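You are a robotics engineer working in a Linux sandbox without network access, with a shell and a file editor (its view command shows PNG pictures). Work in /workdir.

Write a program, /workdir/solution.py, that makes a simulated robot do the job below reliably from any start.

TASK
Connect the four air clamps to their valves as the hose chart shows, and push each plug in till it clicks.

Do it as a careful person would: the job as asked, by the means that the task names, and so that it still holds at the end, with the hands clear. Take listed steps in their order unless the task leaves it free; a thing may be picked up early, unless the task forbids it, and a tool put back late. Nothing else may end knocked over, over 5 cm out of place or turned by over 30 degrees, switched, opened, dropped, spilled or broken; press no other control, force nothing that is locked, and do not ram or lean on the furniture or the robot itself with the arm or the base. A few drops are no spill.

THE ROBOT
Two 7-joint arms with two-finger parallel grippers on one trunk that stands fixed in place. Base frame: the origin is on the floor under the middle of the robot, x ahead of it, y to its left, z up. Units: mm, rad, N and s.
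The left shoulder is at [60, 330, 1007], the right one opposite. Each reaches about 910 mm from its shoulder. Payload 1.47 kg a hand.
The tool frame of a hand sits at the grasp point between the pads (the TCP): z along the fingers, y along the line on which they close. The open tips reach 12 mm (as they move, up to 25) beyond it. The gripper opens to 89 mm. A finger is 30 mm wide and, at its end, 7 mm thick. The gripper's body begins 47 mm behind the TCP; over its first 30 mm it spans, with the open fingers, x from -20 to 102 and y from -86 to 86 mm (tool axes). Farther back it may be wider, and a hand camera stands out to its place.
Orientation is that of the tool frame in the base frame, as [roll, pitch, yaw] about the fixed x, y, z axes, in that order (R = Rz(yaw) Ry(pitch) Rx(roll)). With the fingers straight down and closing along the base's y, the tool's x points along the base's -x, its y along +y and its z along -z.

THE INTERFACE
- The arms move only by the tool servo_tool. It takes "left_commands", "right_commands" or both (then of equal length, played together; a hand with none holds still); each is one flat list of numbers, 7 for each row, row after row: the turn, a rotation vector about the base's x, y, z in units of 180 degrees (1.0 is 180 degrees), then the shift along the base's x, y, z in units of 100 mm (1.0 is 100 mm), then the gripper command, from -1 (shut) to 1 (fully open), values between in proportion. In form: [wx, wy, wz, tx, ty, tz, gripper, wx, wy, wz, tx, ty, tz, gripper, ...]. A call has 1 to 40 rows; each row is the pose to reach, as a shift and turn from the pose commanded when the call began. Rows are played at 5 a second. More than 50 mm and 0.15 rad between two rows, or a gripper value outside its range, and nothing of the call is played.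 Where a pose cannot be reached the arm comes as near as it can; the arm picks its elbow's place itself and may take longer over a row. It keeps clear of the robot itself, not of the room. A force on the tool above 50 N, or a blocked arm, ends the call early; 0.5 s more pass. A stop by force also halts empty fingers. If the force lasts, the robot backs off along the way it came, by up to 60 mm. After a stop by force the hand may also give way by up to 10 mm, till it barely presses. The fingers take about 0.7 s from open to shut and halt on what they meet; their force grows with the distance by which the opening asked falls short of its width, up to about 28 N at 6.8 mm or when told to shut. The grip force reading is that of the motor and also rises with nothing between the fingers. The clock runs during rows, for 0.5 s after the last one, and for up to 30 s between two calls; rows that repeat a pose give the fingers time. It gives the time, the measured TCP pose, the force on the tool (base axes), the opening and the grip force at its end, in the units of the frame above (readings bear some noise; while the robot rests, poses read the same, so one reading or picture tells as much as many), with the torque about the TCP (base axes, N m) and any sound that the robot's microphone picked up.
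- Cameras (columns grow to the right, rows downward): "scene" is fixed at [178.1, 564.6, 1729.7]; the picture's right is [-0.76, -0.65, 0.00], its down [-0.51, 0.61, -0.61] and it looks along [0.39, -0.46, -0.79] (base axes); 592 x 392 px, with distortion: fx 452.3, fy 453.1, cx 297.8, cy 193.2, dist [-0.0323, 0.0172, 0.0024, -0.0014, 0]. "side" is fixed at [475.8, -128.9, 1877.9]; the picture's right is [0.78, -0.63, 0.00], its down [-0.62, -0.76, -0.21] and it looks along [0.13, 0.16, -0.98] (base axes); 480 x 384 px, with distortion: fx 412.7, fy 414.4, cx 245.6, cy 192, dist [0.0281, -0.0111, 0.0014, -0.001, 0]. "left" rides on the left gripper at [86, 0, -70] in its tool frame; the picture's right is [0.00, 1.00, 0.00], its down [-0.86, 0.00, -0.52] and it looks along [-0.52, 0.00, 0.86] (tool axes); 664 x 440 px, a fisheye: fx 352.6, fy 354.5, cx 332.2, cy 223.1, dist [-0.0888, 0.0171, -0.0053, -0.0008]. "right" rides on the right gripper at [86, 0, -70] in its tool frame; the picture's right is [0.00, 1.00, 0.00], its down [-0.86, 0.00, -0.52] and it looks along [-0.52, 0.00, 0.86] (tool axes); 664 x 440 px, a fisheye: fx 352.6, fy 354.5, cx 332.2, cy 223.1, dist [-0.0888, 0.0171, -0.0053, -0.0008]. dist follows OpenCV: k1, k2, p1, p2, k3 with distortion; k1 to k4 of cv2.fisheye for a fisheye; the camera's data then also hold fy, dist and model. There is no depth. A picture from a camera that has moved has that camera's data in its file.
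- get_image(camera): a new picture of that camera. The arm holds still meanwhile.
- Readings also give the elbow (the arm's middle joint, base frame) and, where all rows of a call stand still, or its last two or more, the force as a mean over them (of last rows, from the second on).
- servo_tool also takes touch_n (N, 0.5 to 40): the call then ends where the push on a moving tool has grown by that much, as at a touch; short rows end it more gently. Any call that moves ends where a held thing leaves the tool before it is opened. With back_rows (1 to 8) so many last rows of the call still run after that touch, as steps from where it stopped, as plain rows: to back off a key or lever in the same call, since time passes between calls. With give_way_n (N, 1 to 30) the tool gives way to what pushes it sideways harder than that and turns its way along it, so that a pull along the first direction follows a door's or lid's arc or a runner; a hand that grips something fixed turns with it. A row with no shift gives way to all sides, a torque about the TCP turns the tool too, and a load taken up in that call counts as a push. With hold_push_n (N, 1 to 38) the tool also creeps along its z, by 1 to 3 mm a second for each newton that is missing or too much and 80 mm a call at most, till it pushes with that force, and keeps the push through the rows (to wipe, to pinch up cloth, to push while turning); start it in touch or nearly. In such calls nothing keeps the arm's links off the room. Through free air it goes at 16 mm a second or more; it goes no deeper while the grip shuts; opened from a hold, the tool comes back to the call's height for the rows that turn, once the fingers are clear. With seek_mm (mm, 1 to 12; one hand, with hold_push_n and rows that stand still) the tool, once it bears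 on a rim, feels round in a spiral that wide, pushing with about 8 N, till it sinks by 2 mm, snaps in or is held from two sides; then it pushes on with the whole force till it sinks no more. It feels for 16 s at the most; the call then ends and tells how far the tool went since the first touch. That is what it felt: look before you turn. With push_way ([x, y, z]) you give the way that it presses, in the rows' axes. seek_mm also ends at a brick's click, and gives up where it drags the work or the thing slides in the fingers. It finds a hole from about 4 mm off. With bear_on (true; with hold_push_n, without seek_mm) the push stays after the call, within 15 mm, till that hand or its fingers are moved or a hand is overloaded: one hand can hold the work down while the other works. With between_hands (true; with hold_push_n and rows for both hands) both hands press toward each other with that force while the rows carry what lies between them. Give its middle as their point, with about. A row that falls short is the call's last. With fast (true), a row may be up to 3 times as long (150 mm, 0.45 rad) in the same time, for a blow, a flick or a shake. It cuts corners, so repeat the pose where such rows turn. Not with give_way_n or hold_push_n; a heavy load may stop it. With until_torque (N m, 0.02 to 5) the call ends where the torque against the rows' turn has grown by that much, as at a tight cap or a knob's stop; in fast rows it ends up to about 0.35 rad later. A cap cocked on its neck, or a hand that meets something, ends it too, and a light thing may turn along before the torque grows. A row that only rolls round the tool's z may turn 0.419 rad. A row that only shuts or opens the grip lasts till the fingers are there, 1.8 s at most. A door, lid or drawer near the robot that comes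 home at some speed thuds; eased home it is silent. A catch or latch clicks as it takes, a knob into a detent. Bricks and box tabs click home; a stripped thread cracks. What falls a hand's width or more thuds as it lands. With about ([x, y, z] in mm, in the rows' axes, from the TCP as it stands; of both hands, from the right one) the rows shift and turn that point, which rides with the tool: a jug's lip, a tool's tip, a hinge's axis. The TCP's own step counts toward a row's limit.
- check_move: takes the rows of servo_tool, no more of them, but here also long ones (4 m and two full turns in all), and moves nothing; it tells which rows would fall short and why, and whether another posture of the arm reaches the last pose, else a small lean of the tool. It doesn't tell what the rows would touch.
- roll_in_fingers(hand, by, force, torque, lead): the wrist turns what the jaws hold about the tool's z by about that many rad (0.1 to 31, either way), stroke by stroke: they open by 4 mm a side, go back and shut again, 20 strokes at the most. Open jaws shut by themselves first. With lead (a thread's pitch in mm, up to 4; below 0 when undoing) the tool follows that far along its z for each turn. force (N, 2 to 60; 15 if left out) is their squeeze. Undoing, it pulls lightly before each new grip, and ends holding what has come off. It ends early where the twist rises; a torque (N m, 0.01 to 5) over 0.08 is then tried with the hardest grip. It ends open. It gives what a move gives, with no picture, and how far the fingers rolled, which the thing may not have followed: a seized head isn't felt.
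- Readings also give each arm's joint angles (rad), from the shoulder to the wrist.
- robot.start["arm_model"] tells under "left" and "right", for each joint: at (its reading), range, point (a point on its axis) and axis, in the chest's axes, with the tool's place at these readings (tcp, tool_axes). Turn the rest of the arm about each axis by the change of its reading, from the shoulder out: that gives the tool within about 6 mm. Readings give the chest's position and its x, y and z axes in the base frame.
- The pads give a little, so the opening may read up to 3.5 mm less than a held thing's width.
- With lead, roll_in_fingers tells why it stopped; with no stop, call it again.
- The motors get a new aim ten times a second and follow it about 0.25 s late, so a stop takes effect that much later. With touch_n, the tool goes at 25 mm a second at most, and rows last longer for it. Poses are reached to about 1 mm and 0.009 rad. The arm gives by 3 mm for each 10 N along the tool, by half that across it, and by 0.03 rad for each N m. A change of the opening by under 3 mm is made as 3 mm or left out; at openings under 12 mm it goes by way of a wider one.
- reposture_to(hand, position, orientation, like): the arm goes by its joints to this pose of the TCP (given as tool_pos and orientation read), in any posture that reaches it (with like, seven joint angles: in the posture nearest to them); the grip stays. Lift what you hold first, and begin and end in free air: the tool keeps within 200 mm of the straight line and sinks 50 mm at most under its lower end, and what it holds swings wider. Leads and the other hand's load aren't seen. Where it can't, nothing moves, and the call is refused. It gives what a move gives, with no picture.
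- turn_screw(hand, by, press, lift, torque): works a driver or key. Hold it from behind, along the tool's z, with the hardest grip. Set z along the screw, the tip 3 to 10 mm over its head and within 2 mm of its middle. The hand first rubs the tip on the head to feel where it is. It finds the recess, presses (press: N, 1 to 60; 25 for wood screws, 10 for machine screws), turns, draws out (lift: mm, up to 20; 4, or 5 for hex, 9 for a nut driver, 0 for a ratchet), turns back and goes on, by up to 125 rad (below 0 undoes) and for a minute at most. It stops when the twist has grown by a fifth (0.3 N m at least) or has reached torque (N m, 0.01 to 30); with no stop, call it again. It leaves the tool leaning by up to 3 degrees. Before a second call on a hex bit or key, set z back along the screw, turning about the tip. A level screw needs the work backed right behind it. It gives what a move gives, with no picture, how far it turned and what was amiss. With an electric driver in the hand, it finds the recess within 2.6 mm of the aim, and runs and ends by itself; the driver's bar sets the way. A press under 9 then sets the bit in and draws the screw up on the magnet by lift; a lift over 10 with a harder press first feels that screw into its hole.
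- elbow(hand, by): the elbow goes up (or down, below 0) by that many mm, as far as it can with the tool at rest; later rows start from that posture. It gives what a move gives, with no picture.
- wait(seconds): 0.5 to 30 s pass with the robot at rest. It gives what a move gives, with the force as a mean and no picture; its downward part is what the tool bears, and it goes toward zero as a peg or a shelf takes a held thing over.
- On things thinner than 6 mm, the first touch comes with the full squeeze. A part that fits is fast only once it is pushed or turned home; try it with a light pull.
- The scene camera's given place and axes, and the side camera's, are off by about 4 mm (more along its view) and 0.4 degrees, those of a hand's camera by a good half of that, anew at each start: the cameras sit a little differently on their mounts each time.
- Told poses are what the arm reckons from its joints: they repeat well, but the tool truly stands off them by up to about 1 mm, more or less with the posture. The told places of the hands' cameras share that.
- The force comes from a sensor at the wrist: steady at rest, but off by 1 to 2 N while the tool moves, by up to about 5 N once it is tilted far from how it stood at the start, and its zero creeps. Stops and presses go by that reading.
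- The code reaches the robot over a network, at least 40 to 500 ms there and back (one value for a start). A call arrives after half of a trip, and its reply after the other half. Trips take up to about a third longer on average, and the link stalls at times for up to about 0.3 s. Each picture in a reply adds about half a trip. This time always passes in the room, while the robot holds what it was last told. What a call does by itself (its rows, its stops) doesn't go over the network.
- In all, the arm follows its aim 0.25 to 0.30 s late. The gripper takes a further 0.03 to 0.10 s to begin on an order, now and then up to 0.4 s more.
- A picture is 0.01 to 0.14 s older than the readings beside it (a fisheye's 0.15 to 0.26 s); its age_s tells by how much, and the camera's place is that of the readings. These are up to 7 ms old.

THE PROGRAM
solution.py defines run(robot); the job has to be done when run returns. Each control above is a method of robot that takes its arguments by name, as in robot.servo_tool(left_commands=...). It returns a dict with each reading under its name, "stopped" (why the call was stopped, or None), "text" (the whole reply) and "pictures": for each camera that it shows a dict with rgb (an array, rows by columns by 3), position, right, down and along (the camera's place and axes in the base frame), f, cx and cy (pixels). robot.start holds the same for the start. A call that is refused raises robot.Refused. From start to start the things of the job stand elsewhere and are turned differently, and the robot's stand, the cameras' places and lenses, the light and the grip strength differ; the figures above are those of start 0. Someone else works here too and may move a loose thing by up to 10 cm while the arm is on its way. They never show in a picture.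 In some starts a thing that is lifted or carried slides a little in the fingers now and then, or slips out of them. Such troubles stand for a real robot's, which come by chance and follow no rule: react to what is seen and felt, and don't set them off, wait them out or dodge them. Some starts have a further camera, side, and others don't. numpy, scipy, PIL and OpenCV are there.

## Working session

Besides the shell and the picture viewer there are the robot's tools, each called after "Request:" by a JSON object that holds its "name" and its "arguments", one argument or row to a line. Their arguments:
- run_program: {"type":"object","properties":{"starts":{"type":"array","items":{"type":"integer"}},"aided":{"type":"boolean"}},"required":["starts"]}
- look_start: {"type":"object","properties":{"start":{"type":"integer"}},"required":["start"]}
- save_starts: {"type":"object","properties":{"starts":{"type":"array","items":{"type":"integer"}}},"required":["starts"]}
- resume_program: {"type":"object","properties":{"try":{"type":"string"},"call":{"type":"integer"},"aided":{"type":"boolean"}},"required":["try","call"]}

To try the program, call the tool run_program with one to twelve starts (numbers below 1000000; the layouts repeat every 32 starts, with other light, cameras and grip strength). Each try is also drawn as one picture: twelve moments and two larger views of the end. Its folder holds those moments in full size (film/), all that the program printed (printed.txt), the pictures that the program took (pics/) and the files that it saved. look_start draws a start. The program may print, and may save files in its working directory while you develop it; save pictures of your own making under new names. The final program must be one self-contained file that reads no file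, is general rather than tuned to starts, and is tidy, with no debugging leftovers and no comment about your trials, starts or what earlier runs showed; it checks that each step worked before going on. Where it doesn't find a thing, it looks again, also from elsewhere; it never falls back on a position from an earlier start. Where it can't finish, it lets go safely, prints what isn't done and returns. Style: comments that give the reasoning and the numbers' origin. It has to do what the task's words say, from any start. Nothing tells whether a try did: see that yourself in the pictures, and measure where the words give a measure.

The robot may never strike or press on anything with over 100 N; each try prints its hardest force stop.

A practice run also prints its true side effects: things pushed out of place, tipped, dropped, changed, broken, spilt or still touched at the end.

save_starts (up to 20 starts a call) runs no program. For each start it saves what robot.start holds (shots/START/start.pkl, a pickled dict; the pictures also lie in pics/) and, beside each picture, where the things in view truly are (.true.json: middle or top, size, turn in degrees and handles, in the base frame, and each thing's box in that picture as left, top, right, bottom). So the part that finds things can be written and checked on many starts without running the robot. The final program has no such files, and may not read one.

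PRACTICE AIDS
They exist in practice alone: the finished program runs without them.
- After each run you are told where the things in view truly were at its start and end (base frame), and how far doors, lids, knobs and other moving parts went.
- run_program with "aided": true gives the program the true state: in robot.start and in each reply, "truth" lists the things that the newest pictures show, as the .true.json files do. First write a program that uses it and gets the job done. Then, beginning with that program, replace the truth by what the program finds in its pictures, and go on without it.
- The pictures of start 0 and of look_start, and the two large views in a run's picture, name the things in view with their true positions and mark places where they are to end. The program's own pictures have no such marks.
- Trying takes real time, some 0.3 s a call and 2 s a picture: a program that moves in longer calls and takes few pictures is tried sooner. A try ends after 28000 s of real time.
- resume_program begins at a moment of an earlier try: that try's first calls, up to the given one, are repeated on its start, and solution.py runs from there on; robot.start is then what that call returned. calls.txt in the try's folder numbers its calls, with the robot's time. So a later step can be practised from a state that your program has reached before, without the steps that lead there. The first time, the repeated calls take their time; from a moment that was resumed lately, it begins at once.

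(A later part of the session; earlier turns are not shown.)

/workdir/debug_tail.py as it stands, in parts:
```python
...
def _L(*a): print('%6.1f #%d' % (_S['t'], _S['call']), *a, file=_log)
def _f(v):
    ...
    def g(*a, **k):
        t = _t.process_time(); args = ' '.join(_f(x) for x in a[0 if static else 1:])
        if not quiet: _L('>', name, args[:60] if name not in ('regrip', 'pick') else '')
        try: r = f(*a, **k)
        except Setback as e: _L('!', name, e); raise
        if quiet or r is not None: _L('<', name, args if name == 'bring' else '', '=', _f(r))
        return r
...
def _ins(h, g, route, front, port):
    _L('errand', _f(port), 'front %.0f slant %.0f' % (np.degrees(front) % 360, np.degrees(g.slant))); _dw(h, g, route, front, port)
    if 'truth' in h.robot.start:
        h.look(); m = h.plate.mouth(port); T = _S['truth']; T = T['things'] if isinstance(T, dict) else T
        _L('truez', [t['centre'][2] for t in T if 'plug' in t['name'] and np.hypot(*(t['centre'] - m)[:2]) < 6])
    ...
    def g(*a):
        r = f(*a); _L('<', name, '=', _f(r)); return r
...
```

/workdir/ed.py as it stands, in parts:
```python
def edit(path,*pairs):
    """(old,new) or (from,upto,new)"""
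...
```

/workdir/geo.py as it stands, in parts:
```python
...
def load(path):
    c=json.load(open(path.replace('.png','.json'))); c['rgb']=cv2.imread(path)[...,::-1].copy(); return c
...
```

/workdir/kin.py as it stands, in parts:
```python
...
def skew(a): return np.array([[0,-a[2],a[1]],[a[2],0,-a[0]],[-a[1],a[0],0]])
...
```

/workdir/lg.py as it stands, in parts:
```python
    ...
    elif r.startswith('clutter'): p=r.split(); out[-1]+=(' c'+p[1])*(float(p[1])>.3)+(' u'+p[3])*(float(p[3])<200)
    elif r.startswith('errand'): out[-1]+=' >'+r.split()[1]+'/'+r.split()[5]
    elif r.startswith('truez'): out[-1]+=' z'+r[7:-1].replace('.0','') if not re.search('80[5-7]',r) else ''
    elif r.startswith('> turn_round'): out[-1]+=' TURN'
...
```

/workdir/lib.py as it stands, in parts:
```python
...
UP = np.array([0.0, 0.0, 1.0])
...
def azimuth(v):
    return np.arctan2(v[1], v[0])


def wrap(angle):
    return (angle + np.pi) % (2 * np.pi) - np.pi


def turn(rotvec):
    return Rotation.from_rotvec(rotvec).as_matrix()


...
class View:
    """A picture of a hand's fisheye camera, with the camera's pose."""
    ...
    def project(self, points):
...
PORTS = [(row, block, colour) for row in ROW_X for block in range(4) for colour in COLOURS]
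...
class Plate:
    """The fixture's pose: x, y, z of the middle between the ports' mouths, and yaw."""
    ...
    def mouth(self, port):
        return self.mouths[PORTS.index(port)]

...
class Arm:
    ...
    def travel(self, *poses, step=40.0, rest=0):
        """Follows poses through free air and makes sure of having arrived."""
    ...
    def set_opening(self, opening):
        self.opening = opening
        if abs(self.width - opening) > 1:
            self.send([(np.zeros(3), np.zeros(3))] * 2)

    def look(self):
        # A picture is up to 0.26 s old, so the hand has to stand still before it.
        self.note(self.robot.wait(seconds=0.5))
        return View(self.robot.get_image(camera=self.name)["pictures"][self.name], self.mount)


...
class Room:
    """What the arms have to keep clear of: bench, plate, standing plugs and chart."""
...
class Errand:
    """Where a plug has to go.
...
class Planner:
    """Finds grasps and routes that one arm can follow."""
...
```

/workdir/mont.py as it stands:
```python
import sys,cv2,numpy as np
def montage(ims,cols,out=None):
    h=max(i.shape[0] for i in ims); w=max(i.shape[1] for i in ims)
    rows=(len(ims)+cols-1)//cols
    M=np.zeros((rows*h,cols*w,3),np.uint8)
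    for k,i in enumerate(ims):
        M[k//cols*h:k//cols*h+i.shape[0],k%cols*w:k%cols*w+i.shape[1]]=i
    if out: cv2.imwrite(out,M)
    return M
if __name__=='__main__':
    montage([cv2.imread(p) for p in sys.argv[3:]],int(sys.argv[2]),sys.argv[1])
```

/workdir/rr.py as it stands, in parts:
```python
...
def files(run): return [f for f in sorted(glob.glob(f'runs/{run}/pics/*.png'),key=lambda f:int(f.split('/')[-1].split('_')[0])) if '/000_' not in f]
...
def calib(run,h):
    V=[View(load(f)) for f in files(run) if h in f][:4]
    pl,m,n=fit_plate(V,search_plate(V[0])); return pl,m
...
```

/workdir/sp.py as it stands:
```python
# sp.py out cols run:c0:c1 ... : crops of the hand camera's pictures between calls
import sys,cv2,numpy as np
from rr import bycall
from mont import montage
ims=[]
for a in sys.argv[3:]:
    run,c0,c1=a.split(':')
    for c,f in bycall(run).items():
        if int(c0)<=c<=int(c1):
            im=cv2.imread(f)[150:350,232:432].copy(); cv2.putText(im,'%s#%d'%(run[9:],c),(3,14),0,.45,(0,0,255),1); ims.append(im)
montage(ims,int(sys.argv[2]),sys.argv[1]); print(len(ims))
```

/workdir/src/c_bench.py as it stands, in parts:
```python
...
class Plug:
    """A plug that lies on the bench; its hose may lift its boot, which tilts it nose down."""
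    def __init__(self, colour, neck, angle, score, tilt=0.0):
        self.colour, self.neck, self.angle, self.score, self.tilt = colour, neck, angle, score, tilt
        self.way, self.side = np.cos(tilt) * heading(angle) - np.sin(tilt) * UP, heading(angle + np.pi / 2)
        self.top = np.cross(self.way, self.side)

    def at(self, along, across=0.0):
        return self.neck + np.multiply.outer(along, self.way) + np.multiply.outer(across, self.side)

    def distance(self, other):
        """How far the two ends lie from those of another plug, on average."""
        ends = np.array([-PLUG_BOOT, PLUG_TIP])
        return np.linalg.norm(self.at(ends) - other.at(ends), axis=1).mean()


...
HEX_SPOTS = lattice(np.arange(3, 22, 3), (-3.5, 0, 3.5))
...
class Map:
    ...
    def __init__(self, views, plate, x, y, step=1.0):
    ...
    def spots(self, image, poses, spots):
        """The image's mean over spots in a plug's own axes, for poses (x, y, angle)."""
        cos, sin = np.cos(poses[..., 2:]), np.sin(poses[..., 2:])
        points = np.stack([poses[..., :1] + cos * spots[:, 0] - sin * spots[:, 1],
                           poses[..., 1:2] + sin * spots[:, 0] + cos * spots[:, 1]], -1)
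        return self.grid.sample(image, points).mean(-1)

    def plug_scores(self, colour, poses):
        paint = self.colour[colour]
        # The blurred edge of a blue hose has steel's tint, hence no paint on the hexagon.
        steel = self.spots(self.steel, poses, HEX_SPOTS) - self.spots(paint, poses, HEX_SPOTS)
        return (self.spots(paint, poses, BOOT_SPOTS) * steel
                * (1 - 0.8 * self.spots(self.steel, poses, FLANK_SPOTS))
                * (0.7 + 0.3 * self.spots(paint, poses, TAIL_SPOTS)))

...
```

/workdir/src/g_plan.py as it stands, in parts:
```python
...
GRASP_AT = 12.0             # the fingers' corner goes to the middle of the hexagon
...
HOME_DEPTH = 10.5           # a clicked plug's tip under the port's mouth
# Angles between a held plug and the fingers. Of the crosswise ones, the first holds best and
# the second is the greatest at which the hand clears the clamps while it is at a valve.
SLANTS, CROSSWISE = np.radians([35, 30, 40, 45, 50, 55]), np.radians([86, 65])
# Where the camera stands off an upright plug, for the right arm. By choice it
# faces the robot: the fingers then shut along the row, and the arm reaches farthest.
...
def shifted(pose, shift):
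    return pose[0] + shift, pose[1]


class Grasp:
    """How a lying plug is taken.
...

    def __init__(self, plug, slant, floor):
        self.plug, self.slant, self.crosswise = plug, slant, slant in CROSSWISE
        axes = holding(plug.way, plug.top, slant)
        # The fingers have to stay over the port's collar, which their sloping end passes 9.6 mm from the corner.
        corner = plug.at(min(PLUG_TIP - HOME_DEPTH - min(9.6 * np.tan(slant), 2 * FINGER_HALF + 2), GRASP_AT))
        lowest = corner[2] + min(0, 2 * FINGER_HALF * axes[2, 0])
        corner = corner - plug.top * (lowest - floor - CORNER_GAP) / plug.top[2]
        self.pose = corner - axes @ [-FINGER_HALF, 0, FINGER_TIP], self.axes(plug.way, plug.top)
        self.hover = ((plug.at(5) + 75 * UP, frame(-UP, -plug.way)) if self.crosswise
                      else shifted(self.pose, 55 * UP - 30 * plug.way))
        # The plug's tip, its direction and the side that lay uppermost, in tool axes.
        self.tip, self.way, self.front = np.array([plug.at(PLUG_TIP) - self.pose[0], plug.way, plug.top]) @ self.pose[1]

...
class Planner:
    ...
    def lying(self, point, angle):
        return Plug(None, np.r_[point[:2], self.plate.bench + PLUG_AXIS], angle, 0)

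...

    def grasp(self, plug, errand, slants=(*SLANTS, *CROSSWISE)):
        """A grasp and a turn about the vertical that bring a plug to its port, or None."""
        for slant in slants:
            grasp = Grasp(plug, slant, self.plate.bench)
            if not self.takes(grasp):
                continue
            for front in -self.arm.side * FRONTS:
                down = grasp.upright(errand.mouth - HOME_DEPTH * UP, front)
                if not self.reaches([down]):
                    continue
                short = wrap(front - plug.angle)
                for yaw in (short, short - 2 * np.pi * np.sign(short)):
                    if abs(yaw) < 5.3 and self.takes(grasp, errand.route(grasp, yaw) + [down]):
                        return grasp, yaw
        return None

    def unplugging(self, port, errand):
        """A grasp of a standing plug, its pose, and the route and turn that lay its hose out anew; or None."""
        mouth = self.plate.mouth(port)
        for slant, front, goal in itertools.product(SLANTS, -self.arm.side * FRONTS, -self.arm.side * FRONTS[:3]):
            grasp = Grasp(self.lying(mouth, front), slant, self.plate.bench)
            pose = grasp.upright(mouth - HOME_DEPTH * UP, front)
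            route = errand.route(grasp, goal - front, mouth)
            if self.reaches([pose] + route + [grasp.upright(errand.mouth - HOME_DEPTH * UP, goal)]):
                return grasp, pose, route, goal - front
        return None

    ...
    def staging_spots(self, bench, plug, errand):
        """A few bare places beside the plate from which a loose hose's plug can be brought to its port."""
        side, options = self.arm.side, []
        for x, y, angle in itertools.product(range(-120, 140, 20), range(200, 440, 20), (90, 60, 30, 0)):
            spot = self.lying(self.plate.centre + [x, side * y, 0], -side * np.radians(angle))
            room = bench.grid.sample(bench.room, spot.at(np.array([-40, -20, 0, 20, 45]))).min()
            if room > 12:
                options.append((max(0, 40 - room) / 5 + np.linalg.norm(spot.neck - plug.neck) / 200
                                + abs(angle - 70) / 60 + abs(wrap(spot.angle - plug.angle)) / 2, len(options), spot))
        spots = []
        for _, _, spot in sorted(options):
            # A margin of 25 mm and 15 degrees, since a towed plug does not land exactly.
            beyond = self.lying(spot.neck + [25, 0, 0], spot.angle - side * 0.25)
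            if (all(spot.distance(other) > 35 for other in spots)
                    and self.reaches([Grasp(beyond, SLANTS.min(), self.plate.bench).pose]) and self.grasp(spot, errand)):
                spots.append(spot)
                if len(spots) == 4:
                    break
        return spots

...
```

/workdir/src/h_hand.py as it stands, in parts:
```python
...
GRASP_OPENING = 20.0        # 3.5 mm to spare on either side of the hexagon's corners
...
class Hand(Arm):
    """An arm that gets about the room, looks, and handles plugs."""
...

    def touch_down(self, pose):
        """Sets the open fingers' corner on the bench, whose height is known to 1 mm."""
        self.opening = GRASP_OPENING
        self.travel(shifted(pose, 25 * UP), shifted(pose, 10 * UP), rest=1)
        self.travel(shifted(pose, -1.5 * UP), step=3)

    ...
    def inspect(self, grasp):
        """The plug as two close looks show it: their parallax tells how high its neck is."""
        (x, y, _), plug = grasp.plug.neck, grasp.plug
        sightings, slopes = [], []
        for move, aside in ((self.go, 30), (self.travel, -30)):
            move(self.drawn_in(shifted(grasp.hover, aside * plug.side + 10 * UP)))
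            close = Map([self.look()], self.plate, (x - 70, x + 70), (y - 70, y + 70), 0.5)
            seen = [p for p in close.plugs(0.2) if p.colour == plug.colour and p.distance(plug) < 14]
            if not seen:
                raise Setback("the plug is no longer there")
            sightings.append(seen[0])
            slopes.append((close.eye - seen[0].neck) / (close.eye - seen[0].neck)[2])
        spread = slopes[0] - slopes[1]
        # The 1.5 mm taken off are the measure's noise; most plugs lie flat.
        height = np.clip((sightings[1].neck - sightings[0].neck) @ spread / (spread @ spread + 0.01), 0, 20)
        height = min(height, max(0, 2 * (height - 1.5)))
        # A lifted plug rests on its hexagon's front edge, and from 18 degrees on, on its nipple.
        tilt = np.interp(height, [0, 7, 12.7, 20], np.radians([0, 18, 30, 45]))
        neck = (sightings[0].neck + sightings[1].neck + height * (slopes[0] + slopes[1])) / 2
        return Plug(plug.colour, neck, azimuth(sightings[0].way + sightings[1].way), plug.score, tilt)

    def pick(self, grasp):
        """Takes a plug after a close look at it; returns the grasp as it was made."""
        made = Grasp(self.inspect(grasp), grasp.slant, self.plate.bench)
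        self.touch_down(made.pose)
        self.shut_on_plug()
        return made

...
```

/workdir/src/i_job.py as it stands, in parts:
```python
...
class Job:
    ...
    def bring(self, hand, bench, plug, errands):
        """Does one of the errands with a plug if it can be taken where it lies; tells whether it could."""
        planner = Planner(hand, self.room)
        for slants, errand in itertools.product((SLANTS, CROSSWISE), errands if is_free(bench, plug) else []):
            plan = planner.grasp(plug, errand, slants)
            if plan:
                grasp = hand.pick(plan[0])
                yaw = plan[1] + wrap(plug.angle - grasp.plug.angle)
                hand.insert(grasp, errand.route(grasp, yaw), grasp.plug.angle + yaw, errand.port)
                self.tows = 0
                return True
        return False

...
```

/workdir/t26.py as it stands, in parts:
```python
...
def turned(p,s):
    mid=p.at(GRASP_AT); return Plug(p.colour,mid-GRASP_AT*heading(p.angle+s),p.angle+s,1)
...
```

View /workdir/v/a.png

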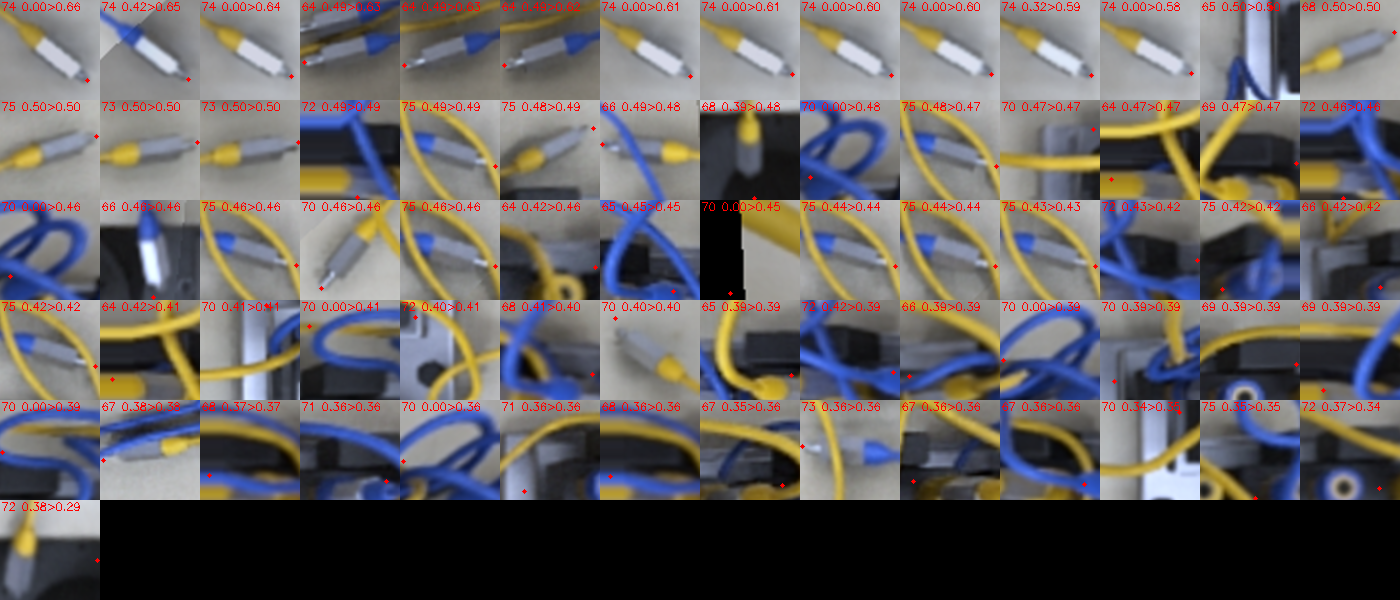

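```bash
cd /workdir; cat > /tmp/e4.py <<'E'
from ed import edit
edit('src/c_bench.py',
('''    def distance(self, other):''','''    def turned(self, angle, about):
        """The same plug, turned on the bench about a place along it."""
        neck = self.at(about) - turn(UP * angle) @ self.way * about
        return Plug(self.colour, neck, self.angle + angle, self.score, self.tilt)

    def distance(self, other):'''),
('''        # The blurred edge of a blue hose has steel's tint, hence no paint on the hexagon.
        steel = self.spots(self.steel, poses, HEX_SPOTS) - self.spots(paint, poses, HEX_SPOTS)
''','''        # The blurred edge of a blue hose has steel's tint, and so has the plate: neither counts.
        steel = self.spots(self.steel * ~self.on_plate - paint, poses, HEX_SPOTS)
'''))
edit('src/g_plan.py',
('# Angles between a held plug and the fingers.','# Where the camera stands',
'''CROSSWISE = np.radians(86)  # the greatest slant at which the hand clears the plate at a clamp
# Ways to take a plug, best first: the slant between it and the fingers, and the skew
# by which the shutting fingers turn it on the bench.
PLAIN, SKEWED, AWKWARD = ([(np.radians(slant), np.radians(way * skew)) for slant, skew in ways
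                           for way in ((1, -1) if skew else (1,))] for ways in (
    ((35, 0), (30, 0), (40, 0), (35, 10), (40, 10), (45, 0)),
    ((35, 20), (40, 20), (50, 0), (86, 0), (35, 30), (40, 30), (45, 20)),
    ((35, 40), (40, 40), (45, 30), (45, 40), (55, 0), (55, 20))))
'''),
('''    def __init__(self, plug, slant, floor):
        self.plug, self.slant, self.crosswise = plug, slant, slant in CROSSWISE
''','''    def __init__(self, found, floor, slant, skew=0.0):
        self.found, self.slant, self.skew, self.crosswise = found, slant, skew, slant == CROSSWISE
        self.plug = plug = found.turned(skew, GRASP_AT)
'''),
('''slants=(*SLANTS, *CROSSWISE)):''','''ways=PLAIN + SKEWED):'''),
('''        for slant in slants:
            grasp = Grasp(plug, slant, self.plate.bench)
''','''        for way in ways:
            grasp = Grasp(plug, self.plate.bench, *way)
'''),
('short = wrap(front - plug.angle)','short = wrap(front - grasp.plug.angle)'),
('itertools.product(SLANTS, -self','itertools.product(np.radians([35, 30, 40, 50]), -self'),
('Grasp(self.lying(mouth, front), slant, self.plate.bench)','Grasp(self.lying(mouth, front), self.plate.bench, slant)'),
('Grasp(beyond, SLANTS.min(), self.plate.bench)','Grasp(beyond, self.plate.bench, *PLAIN[1])'))
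edit('src/h_hand.py',
('def touch_down(self, pose):','def touch_down(self, pose, opening=GRASP_OPENING):'),
('''        self.opening = GRASP_OPENING
        self.travel(shifted(pose, 25''','''        self.opening = opening
        self.travel(shifted(pose, 25'''),
('(x, y, _), plug = grasp.plug.neck, grasp.plug','(x, y, _), plug = grasp.found.neck, grasp.found'),
('''        made = Grasp(self.inspect(grasp), grasp.slant, self.plate.bench)
        self.touch_down(made.pose)
''','''        made = Grasp(self.inspect(grasp), self.plate.bench, grasp.slant, grasp.skew)
        # The hexagon's ends, 12 mm from the corner, stand out sideways by the skew.
        self.touch_down(made.pose, GRASP_OPENING + 24 * np.sin(abs(grasp.skew)))
'''))
edit('src/i_job.py',
('for slants, errand in itertools.product((SLANTS, CROSSWISE),','for ways, errand in itertools.product((PLAIN, SKEWED, AWKWARD),'),
('planner.grasp(plug, errand, slants)','planner.grasp(plug, errand, ways)'),
('wrap(plug.angle - grasp.plug.angle)','wrap(plug.angle - grasp.found.angle)'))
edit('debug_tail.py',("_L('errand', _f(port), 'front %.0f slant %.0f' % (np.degrees(front) % 360, np.degrees(g.slant)))","_L('errand', _f(port), 'front %.0f slant %.0f skew %.0f' % (np.degrees(front) % 360, np.degrees(g.slant), np.degrees(g.skew)))"))
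edit('lg.py',("+'/'+r.split()[5]\n","+'/'+r.split()[5]+('s'+r.split()[7] if r.split()[7:] not in ([],['0'],['-0']) else '')+('f'+r.split()[3] if r.split()[3] not in ('175','185') else '')\n"))
E
PYTHONPATH=. python3 /tmp/e4.py; cat > tt.py <<'E'

_b0 = Job.bring
def _b1(j, h, b, p, e):
    global PLAIN
    if e[0].anchor is not None: PLAIN = [(np.radians(35), np.radians(-40)), (np.radians(40), np.radians(-40))]
    else: PLAIN = [(np.radians(35), np.radians(30))] + _P
    try: return _b0(j, h, b, p, e)
    finally: PLAIN = _P
_P = PLAIN; Job.bring = _b1
_sp = Hand.shut_on_plug
def _sh(h):
    try: _sp(h)
    finally: h.look()
Hand.shut_on_plug = _sh
E
./build.sh debug_tail.py res.py tt.py
```

```text
(no output)
```

Request:
{"name": "resume_program", "arguments": {
  "try": "025_start33",
  "call": 102
}}

```text
start 33: the program ran to its end; ended at 374 s after 135 calls; force stops 0; side effects: none; picture: runs/029_start33/film.png
truly, at the start (base frame, mm): blue hose middle [573.0, 264.0, 743.0]; blue hose plug middle [569.0, 157.0, 746.0], turned 78.0 degrees; blue hose plug middle [532.0, 165.0, 746.0], turned 78.0 degrees; yellow hose middle [608.0, -430.0, 743.0]; yellow hose plug middle [610.0, -323.0, 746.0], turned 99.0 degrees; yellow hose plug middle [572.0, -329.0, 746.0], turned 99.0 degrees; blue hose middle [730.0, -320.0, 746.0]; blue hose plug middle [806.0, -245.0, 746.0], turned 47.0 degrees; blue hose plug middle [768.0, -242.0, 746.0], turned 160.0 degrees; yellow hose middle [696.0, 273.0, 743.0]; yellow hose plug middle [699.0, 166.0, 746.0], turned 81.0 degrees; yellow hose plug middle [661.0, 172.0, 746.0], turned 81.0 degrees; blue hose middle [761.0, 257.0, 743.0]; blue hose plug middle [770.0, 150.0, 746.0], turned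 85.0 degrees; blue hose plug middle [732.0, 153.0, 746.0], turned 84.0 degrees; yellow hose middle [745.0, -435.0, 743.0]
truly, at the end (base frame, mm): blue hose middle [699.0, -3.0, 827.0]; blue hose plug middle [624.0, 68.0, 807.0], turned -163.0 degrees; blue hose plug middle [711.0, -92.0, 807.0], turned 135.0 degrees; yellow hose middle [608.0, -430.0, 743.0]; yellow hose plug middle [610.0, -323.0, 746.0], turned 99.0 degrees; yellow hose plug middle [572.0, -329.0, 746.0], turned 99.0 degrees; blue hose middle [730.0, -320.0, 746.0]; blue hose plug middle [806.0, -245.0, 746.0], turned 47.0 degrees; blue hose plug middle [768.0, -242.0, 746.0], turned 160.0 degrees; yellow hose middle [694.0, -46.0, 825.0]; yellow hose plug middle [624.0, 32.0, 807.0], turned -173.0 degrees; yellow hose plug middle [711.0, -128.0, 806.0], turned 154.0 degrees; blue hose middle [761.0, 257.0, 743.0]; blue hose plug middle [770.0, 150.0, 746.0], turned 85.0 degrees; blue hose plug middle [732.0, 153.0, 746.0], turned 84.0 degrees; yellow hose middle [745.0, -435.0, 743.0]
end t=373 real=278 calls=135
```

```bash
cd /workdir; python3 lg.py 029_start33; grep "< pick\|sight" runs/029_start33/log.txt | cut -c1-100; grep -B1 "< pick" runs/029_start33/log.txt | grep servo | cut -c1-90; ls runs/029_start33/pics | wc -l;  grep -c get_image runs/029_start33/calls.txt; python3 - <<'E'
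import glob,cv2
from mont import montage
from rr import files
F=files('029_start33'); print([f[-14:] for f in F][-26:])
montage([cv2.imread(f)[150:350,232:432] for f in F[-20:]],7,'v/a.png')
E
```

```text
 163 #7 F l >V3y/35s-40 y(656,228,115|0.69) 
 244 #57 B l >C1b/35s30 b(571,167,-104|0.77) 
 306 #98 F l >V3b/35s-40 4.8/-17 b(633,259,119|0.82) 
 185.0 #21 < pick  = G[y(648,228,72|0.69) 35]
 198.2 #25 < sight = 1.3/-20.5
 258.5 #69 < pick  = G[b(564,166,-73|0.77) 35]
 269.9 #73 < sight = 2.3/-19.8
 329.8 #112 < pick  = G[b(625,258,78|0.82) 35]
 343.1 #116 < sight = 4.8/-17.0
 183.8 #19     servo 2 [647.9 228.2 767. ] F [ 1.2 -0.1  1.5] w 12.8 q [ 0.9  0.9 -0.5  1.
 257.2 #67     servo 2 [565.3 165.8 767.1] F [0.4 0.7 1.4] w 12.8 q [ 0.3  0.5 -0.2  2.1  
 328.5 #110     servo 2 [625.8 258.4 767.9] F [ 1.1 -0.2  3.4] w 13.2 q [ 0.8  0.9 -0.5  1
36
34
['s/129_left.png', 's/133_left.png', 's/140_left.png', 's/143_left.png', 's/149_left.png', 's/154_left.png', 's/186_left.png', 's/190_left.png', 's/194_left.png', 's/197_left.png', 's/203_left.png', 's/208_left.png', 's/232_left.png', 's/235_left.png', 's/242_left.png', 's/245_left.png', 's/250_left.png', 's/255_left.png']
```

View /workdir/v/a.png

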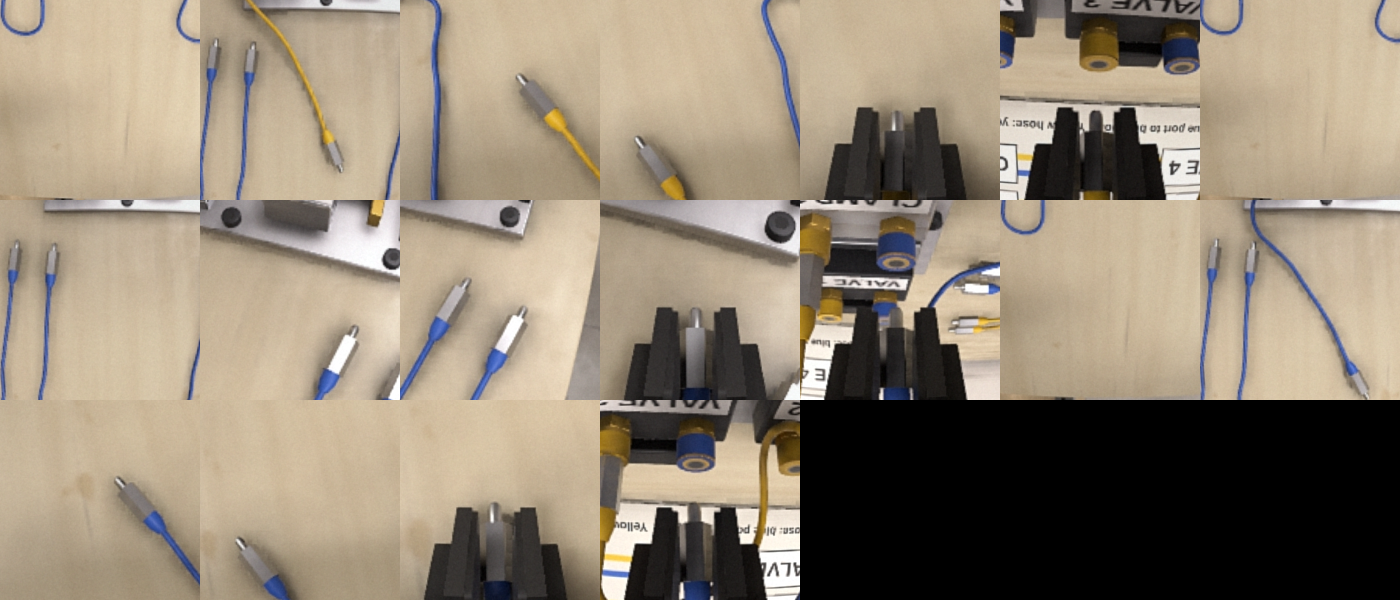

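```bash
cd /workdir; cat > t26.py <<'E'
# feasibility of skewed low grasps at the second plugs that were met
import re,glob,sys,pickle,numpy as np
from lib import *
P={'%s%d%s'%(p[0][0].upper(),p[1]+1,p[2][0]):p for p in PORTS}
other={'V3':'C1','V2':'C4','C2':'V1','C3':'V4'}
ys={0:80,1:-70,2:-70,3:-20,4:-20,5:-20,6:30,7:-120,8:30,9:-20,10:30,11:-120}
class R: start=pickle.load(open('shots/1/start.pkl','rb'))
room=Room(); H={n:Hand(R,n,room) for n in ('left','right')}; room.bench=741
for run in sorted(glob.glob('runs/028_*')):
    seen=set(); filled=set()
    for l in open(run+'/log.txt'):
        if 'errand' in l: filled.add(P[l.split()[3]])
        m=re.search(r'< bring (.) \. ([by])\((-?\d+),(-?\d+),(-?\d+)\|.*\(E(C[23][by])\) =',l)
        if not m or m[6] in seen: continue
        seen.add(m[6]); h=H['left' if m[1]=='l' else 'right']; h.plate=room.plate=Plate([668.5,ys[int(run[-2:])%32],794,0]); pl=Planner(h,room)
        a=P[other[m[6][:2]]+m[6][2]]; room.filled=filled-{P[m[6]]}; e=Errand(h,P[m[6]],a); p=pl.lying(np.array([float(m[3]),float(m[4])]),np.radians(float(m[5])))
        s='--'
        for sk in (0,-10,-20,-30,-40,-50):
            g=pl.grasp(p,e,[(np.radians(sl),np.radians(sk)*h.side) for sl in (35,40,45,50)])
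            if g: s='%.0f/%d'%(np.degrees(g[0].slant),sk); break
        d=p.neck-h.plate.mouth(a); print(run[-2:],m[6],'y%.0f r%.0f a%.0f h%.0f'%(h.side*h.plate.centre[1],np.hypot(*d[:2]),h.side*np.degrees(azimuth(d)),h.side*float(m[5])),s)
E
python3 t26.py | awk '{printf "%-42s%s", $0, (NR%3?"":"\n")}'
```

```text
64 C2y y80 r96 a93 h123 --                64 C2b y80 r181 a91 h119 50/-10           64 C3y y-80 r112 a115 h162 --             
64 C3b y-80 r171 a85 h113 50/-30          65 C3b y70 r161 a105 h135 45/-20          65 C3y y70 r169 a81 h108 40/-20           
65 C2y y-70 r175 a107 h136 50/-30         65 C2b y-70 r252 a79 h87 35/-10           66 C3b y70 r250 a152 h177 35/-10          
66 C3y y70 r177 a90 h125 45/-20           66 C2b y-70 r189 a93 h122 35/-30          66 C2y y-70 r214 a84 h109 35/-30          
67 C3b y20 r99 a77 h92 --                 67 C3y y20 r127 a89 h115 50/-20           67 C2y y-20 r251 a107 h100 35/0           
67 C2b y-20 r188 a92 h117 40/-20          68 C3b y20 r162 a98 h131 45/-30           68 C3y y20 r242 a88 h98 40/0              
68 C2y y-20 r252 a157 h-177 40/0          68 C2b y-20 r251 a77 h85 35/-10           69 C3b y20 r150 a107 h139 50/-30          
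69 C3y y20 r179 a93 h127 50/-20           69 C2y y-20 r238 a90 h108 40/-10          69 C2b y-20 r192 a86 h110 35/-20          
70 C2b y30 r140 a131 h128 --              71 C3b y120 r185 a91 h122 35/-20          71 C3y y120 r196 a88 h117 50/-10          
71 C2y y-120 r168 a100 h129 50/-40        71 C2b y-120 r211 a85 h104 45/-20         72 C2y y30 r232 a116 h129 35/0            
72 C2b y30 r188 a89 h118 40/-20           72 C3b y-30 r139 a95 h129 50/-40          72 C3y y-30 r188 a100 h93 35/0            
73 C3b y20 r127 a103 h134 --              73 C3y y20 r137 a73 h160 --               73 C2b y-20 r200 a90 h117 40/-20          
73 C2y y-20 r184 a93 h124 45/-30          
```

```bash
cd /workdir; python3 sp.py v/a.png 7 028_start65:787:868 028_start71:318:452 028_start72:871:960 028_start66:1074:1280 028_start67:835:898 028_start72:716:760 028_start68:770:790
```

```text
27
```

View /workdir/v/a.png

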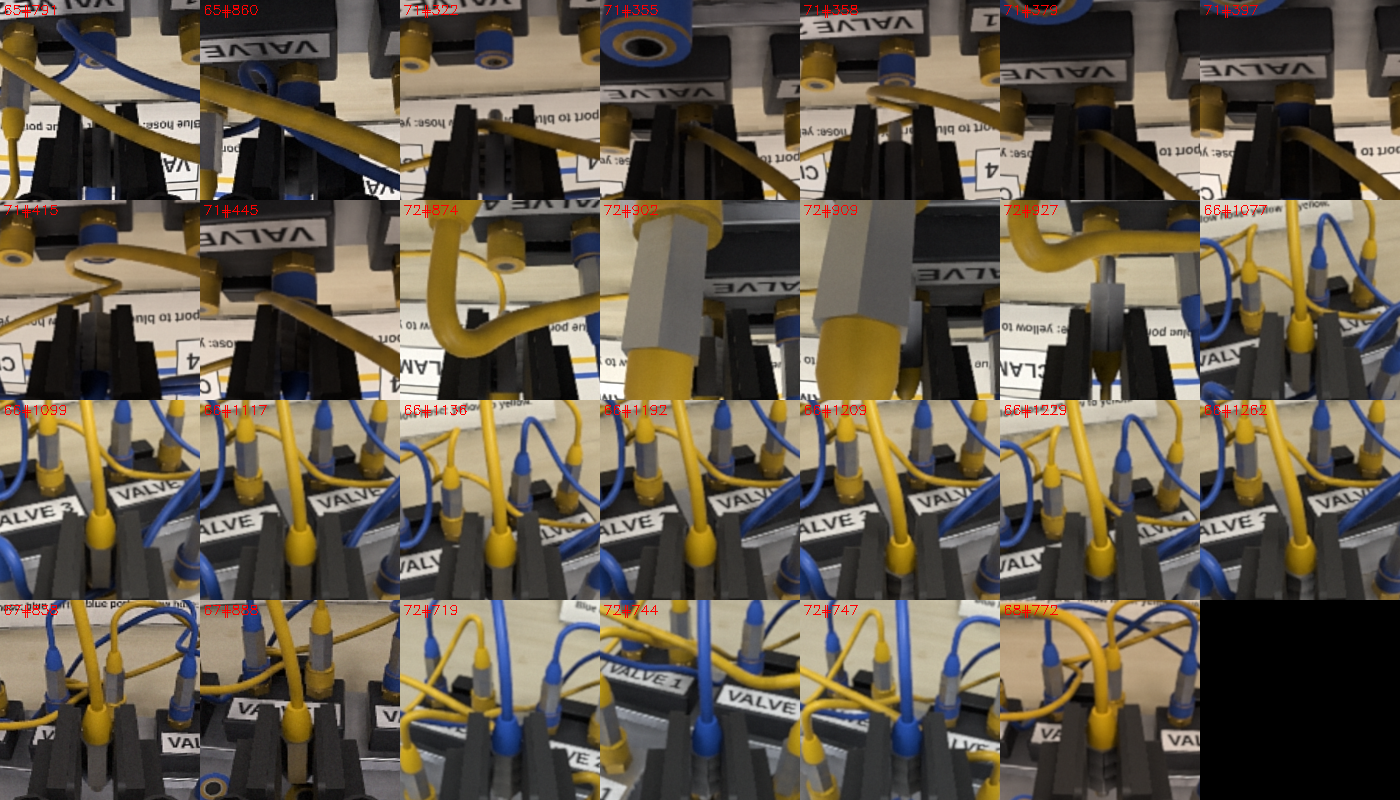

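```bash
cd /workdir; cat > pv.py <<'E'
# pv.py out run:port ... : crops of a port in the run's last three pictures
import sys
from rr import *
from mont import montage
P={'%s%d%s'%(p[0][0].upper(),p[1]+1,p[2][0]):p for p in PORTS}
ims=[]
for a in sys.argv[2:]:
    run,port=a.split(':')
    for f in files(run)[-3:]:
        h='left' if 'left' in f else 'right'; pl,m=calib(run,h); v=View(load(f),m); uv=v.project(pl.mouth(P[port])+10*UP)
        c=cv2.resize(cv2.getRectSubPix(cv2.imread(f),(70,70),tuple(map(float,uv))),None,fx=3,fy=3,interpolation=cv2.INTER_CUBIC); cv2.putText(c,a[9:],(3,14),0,.45,(0,0,255),1); ims.append(c)
montage(ims,6,sys.argv[1])
E
python3 pv.py v/a.png 028_start64:V3b 028_start68:C1y; grep -n "errand V3b" -A32 runs/028_start64/log.txt | grep -o "#[0-9]*" | sed -n '1p;$p'; grep "errand C1y" runs/028_start68/log.txt
```

```text
#445
#476
  73.3 #59 errand C1y front 185 slant 35
```

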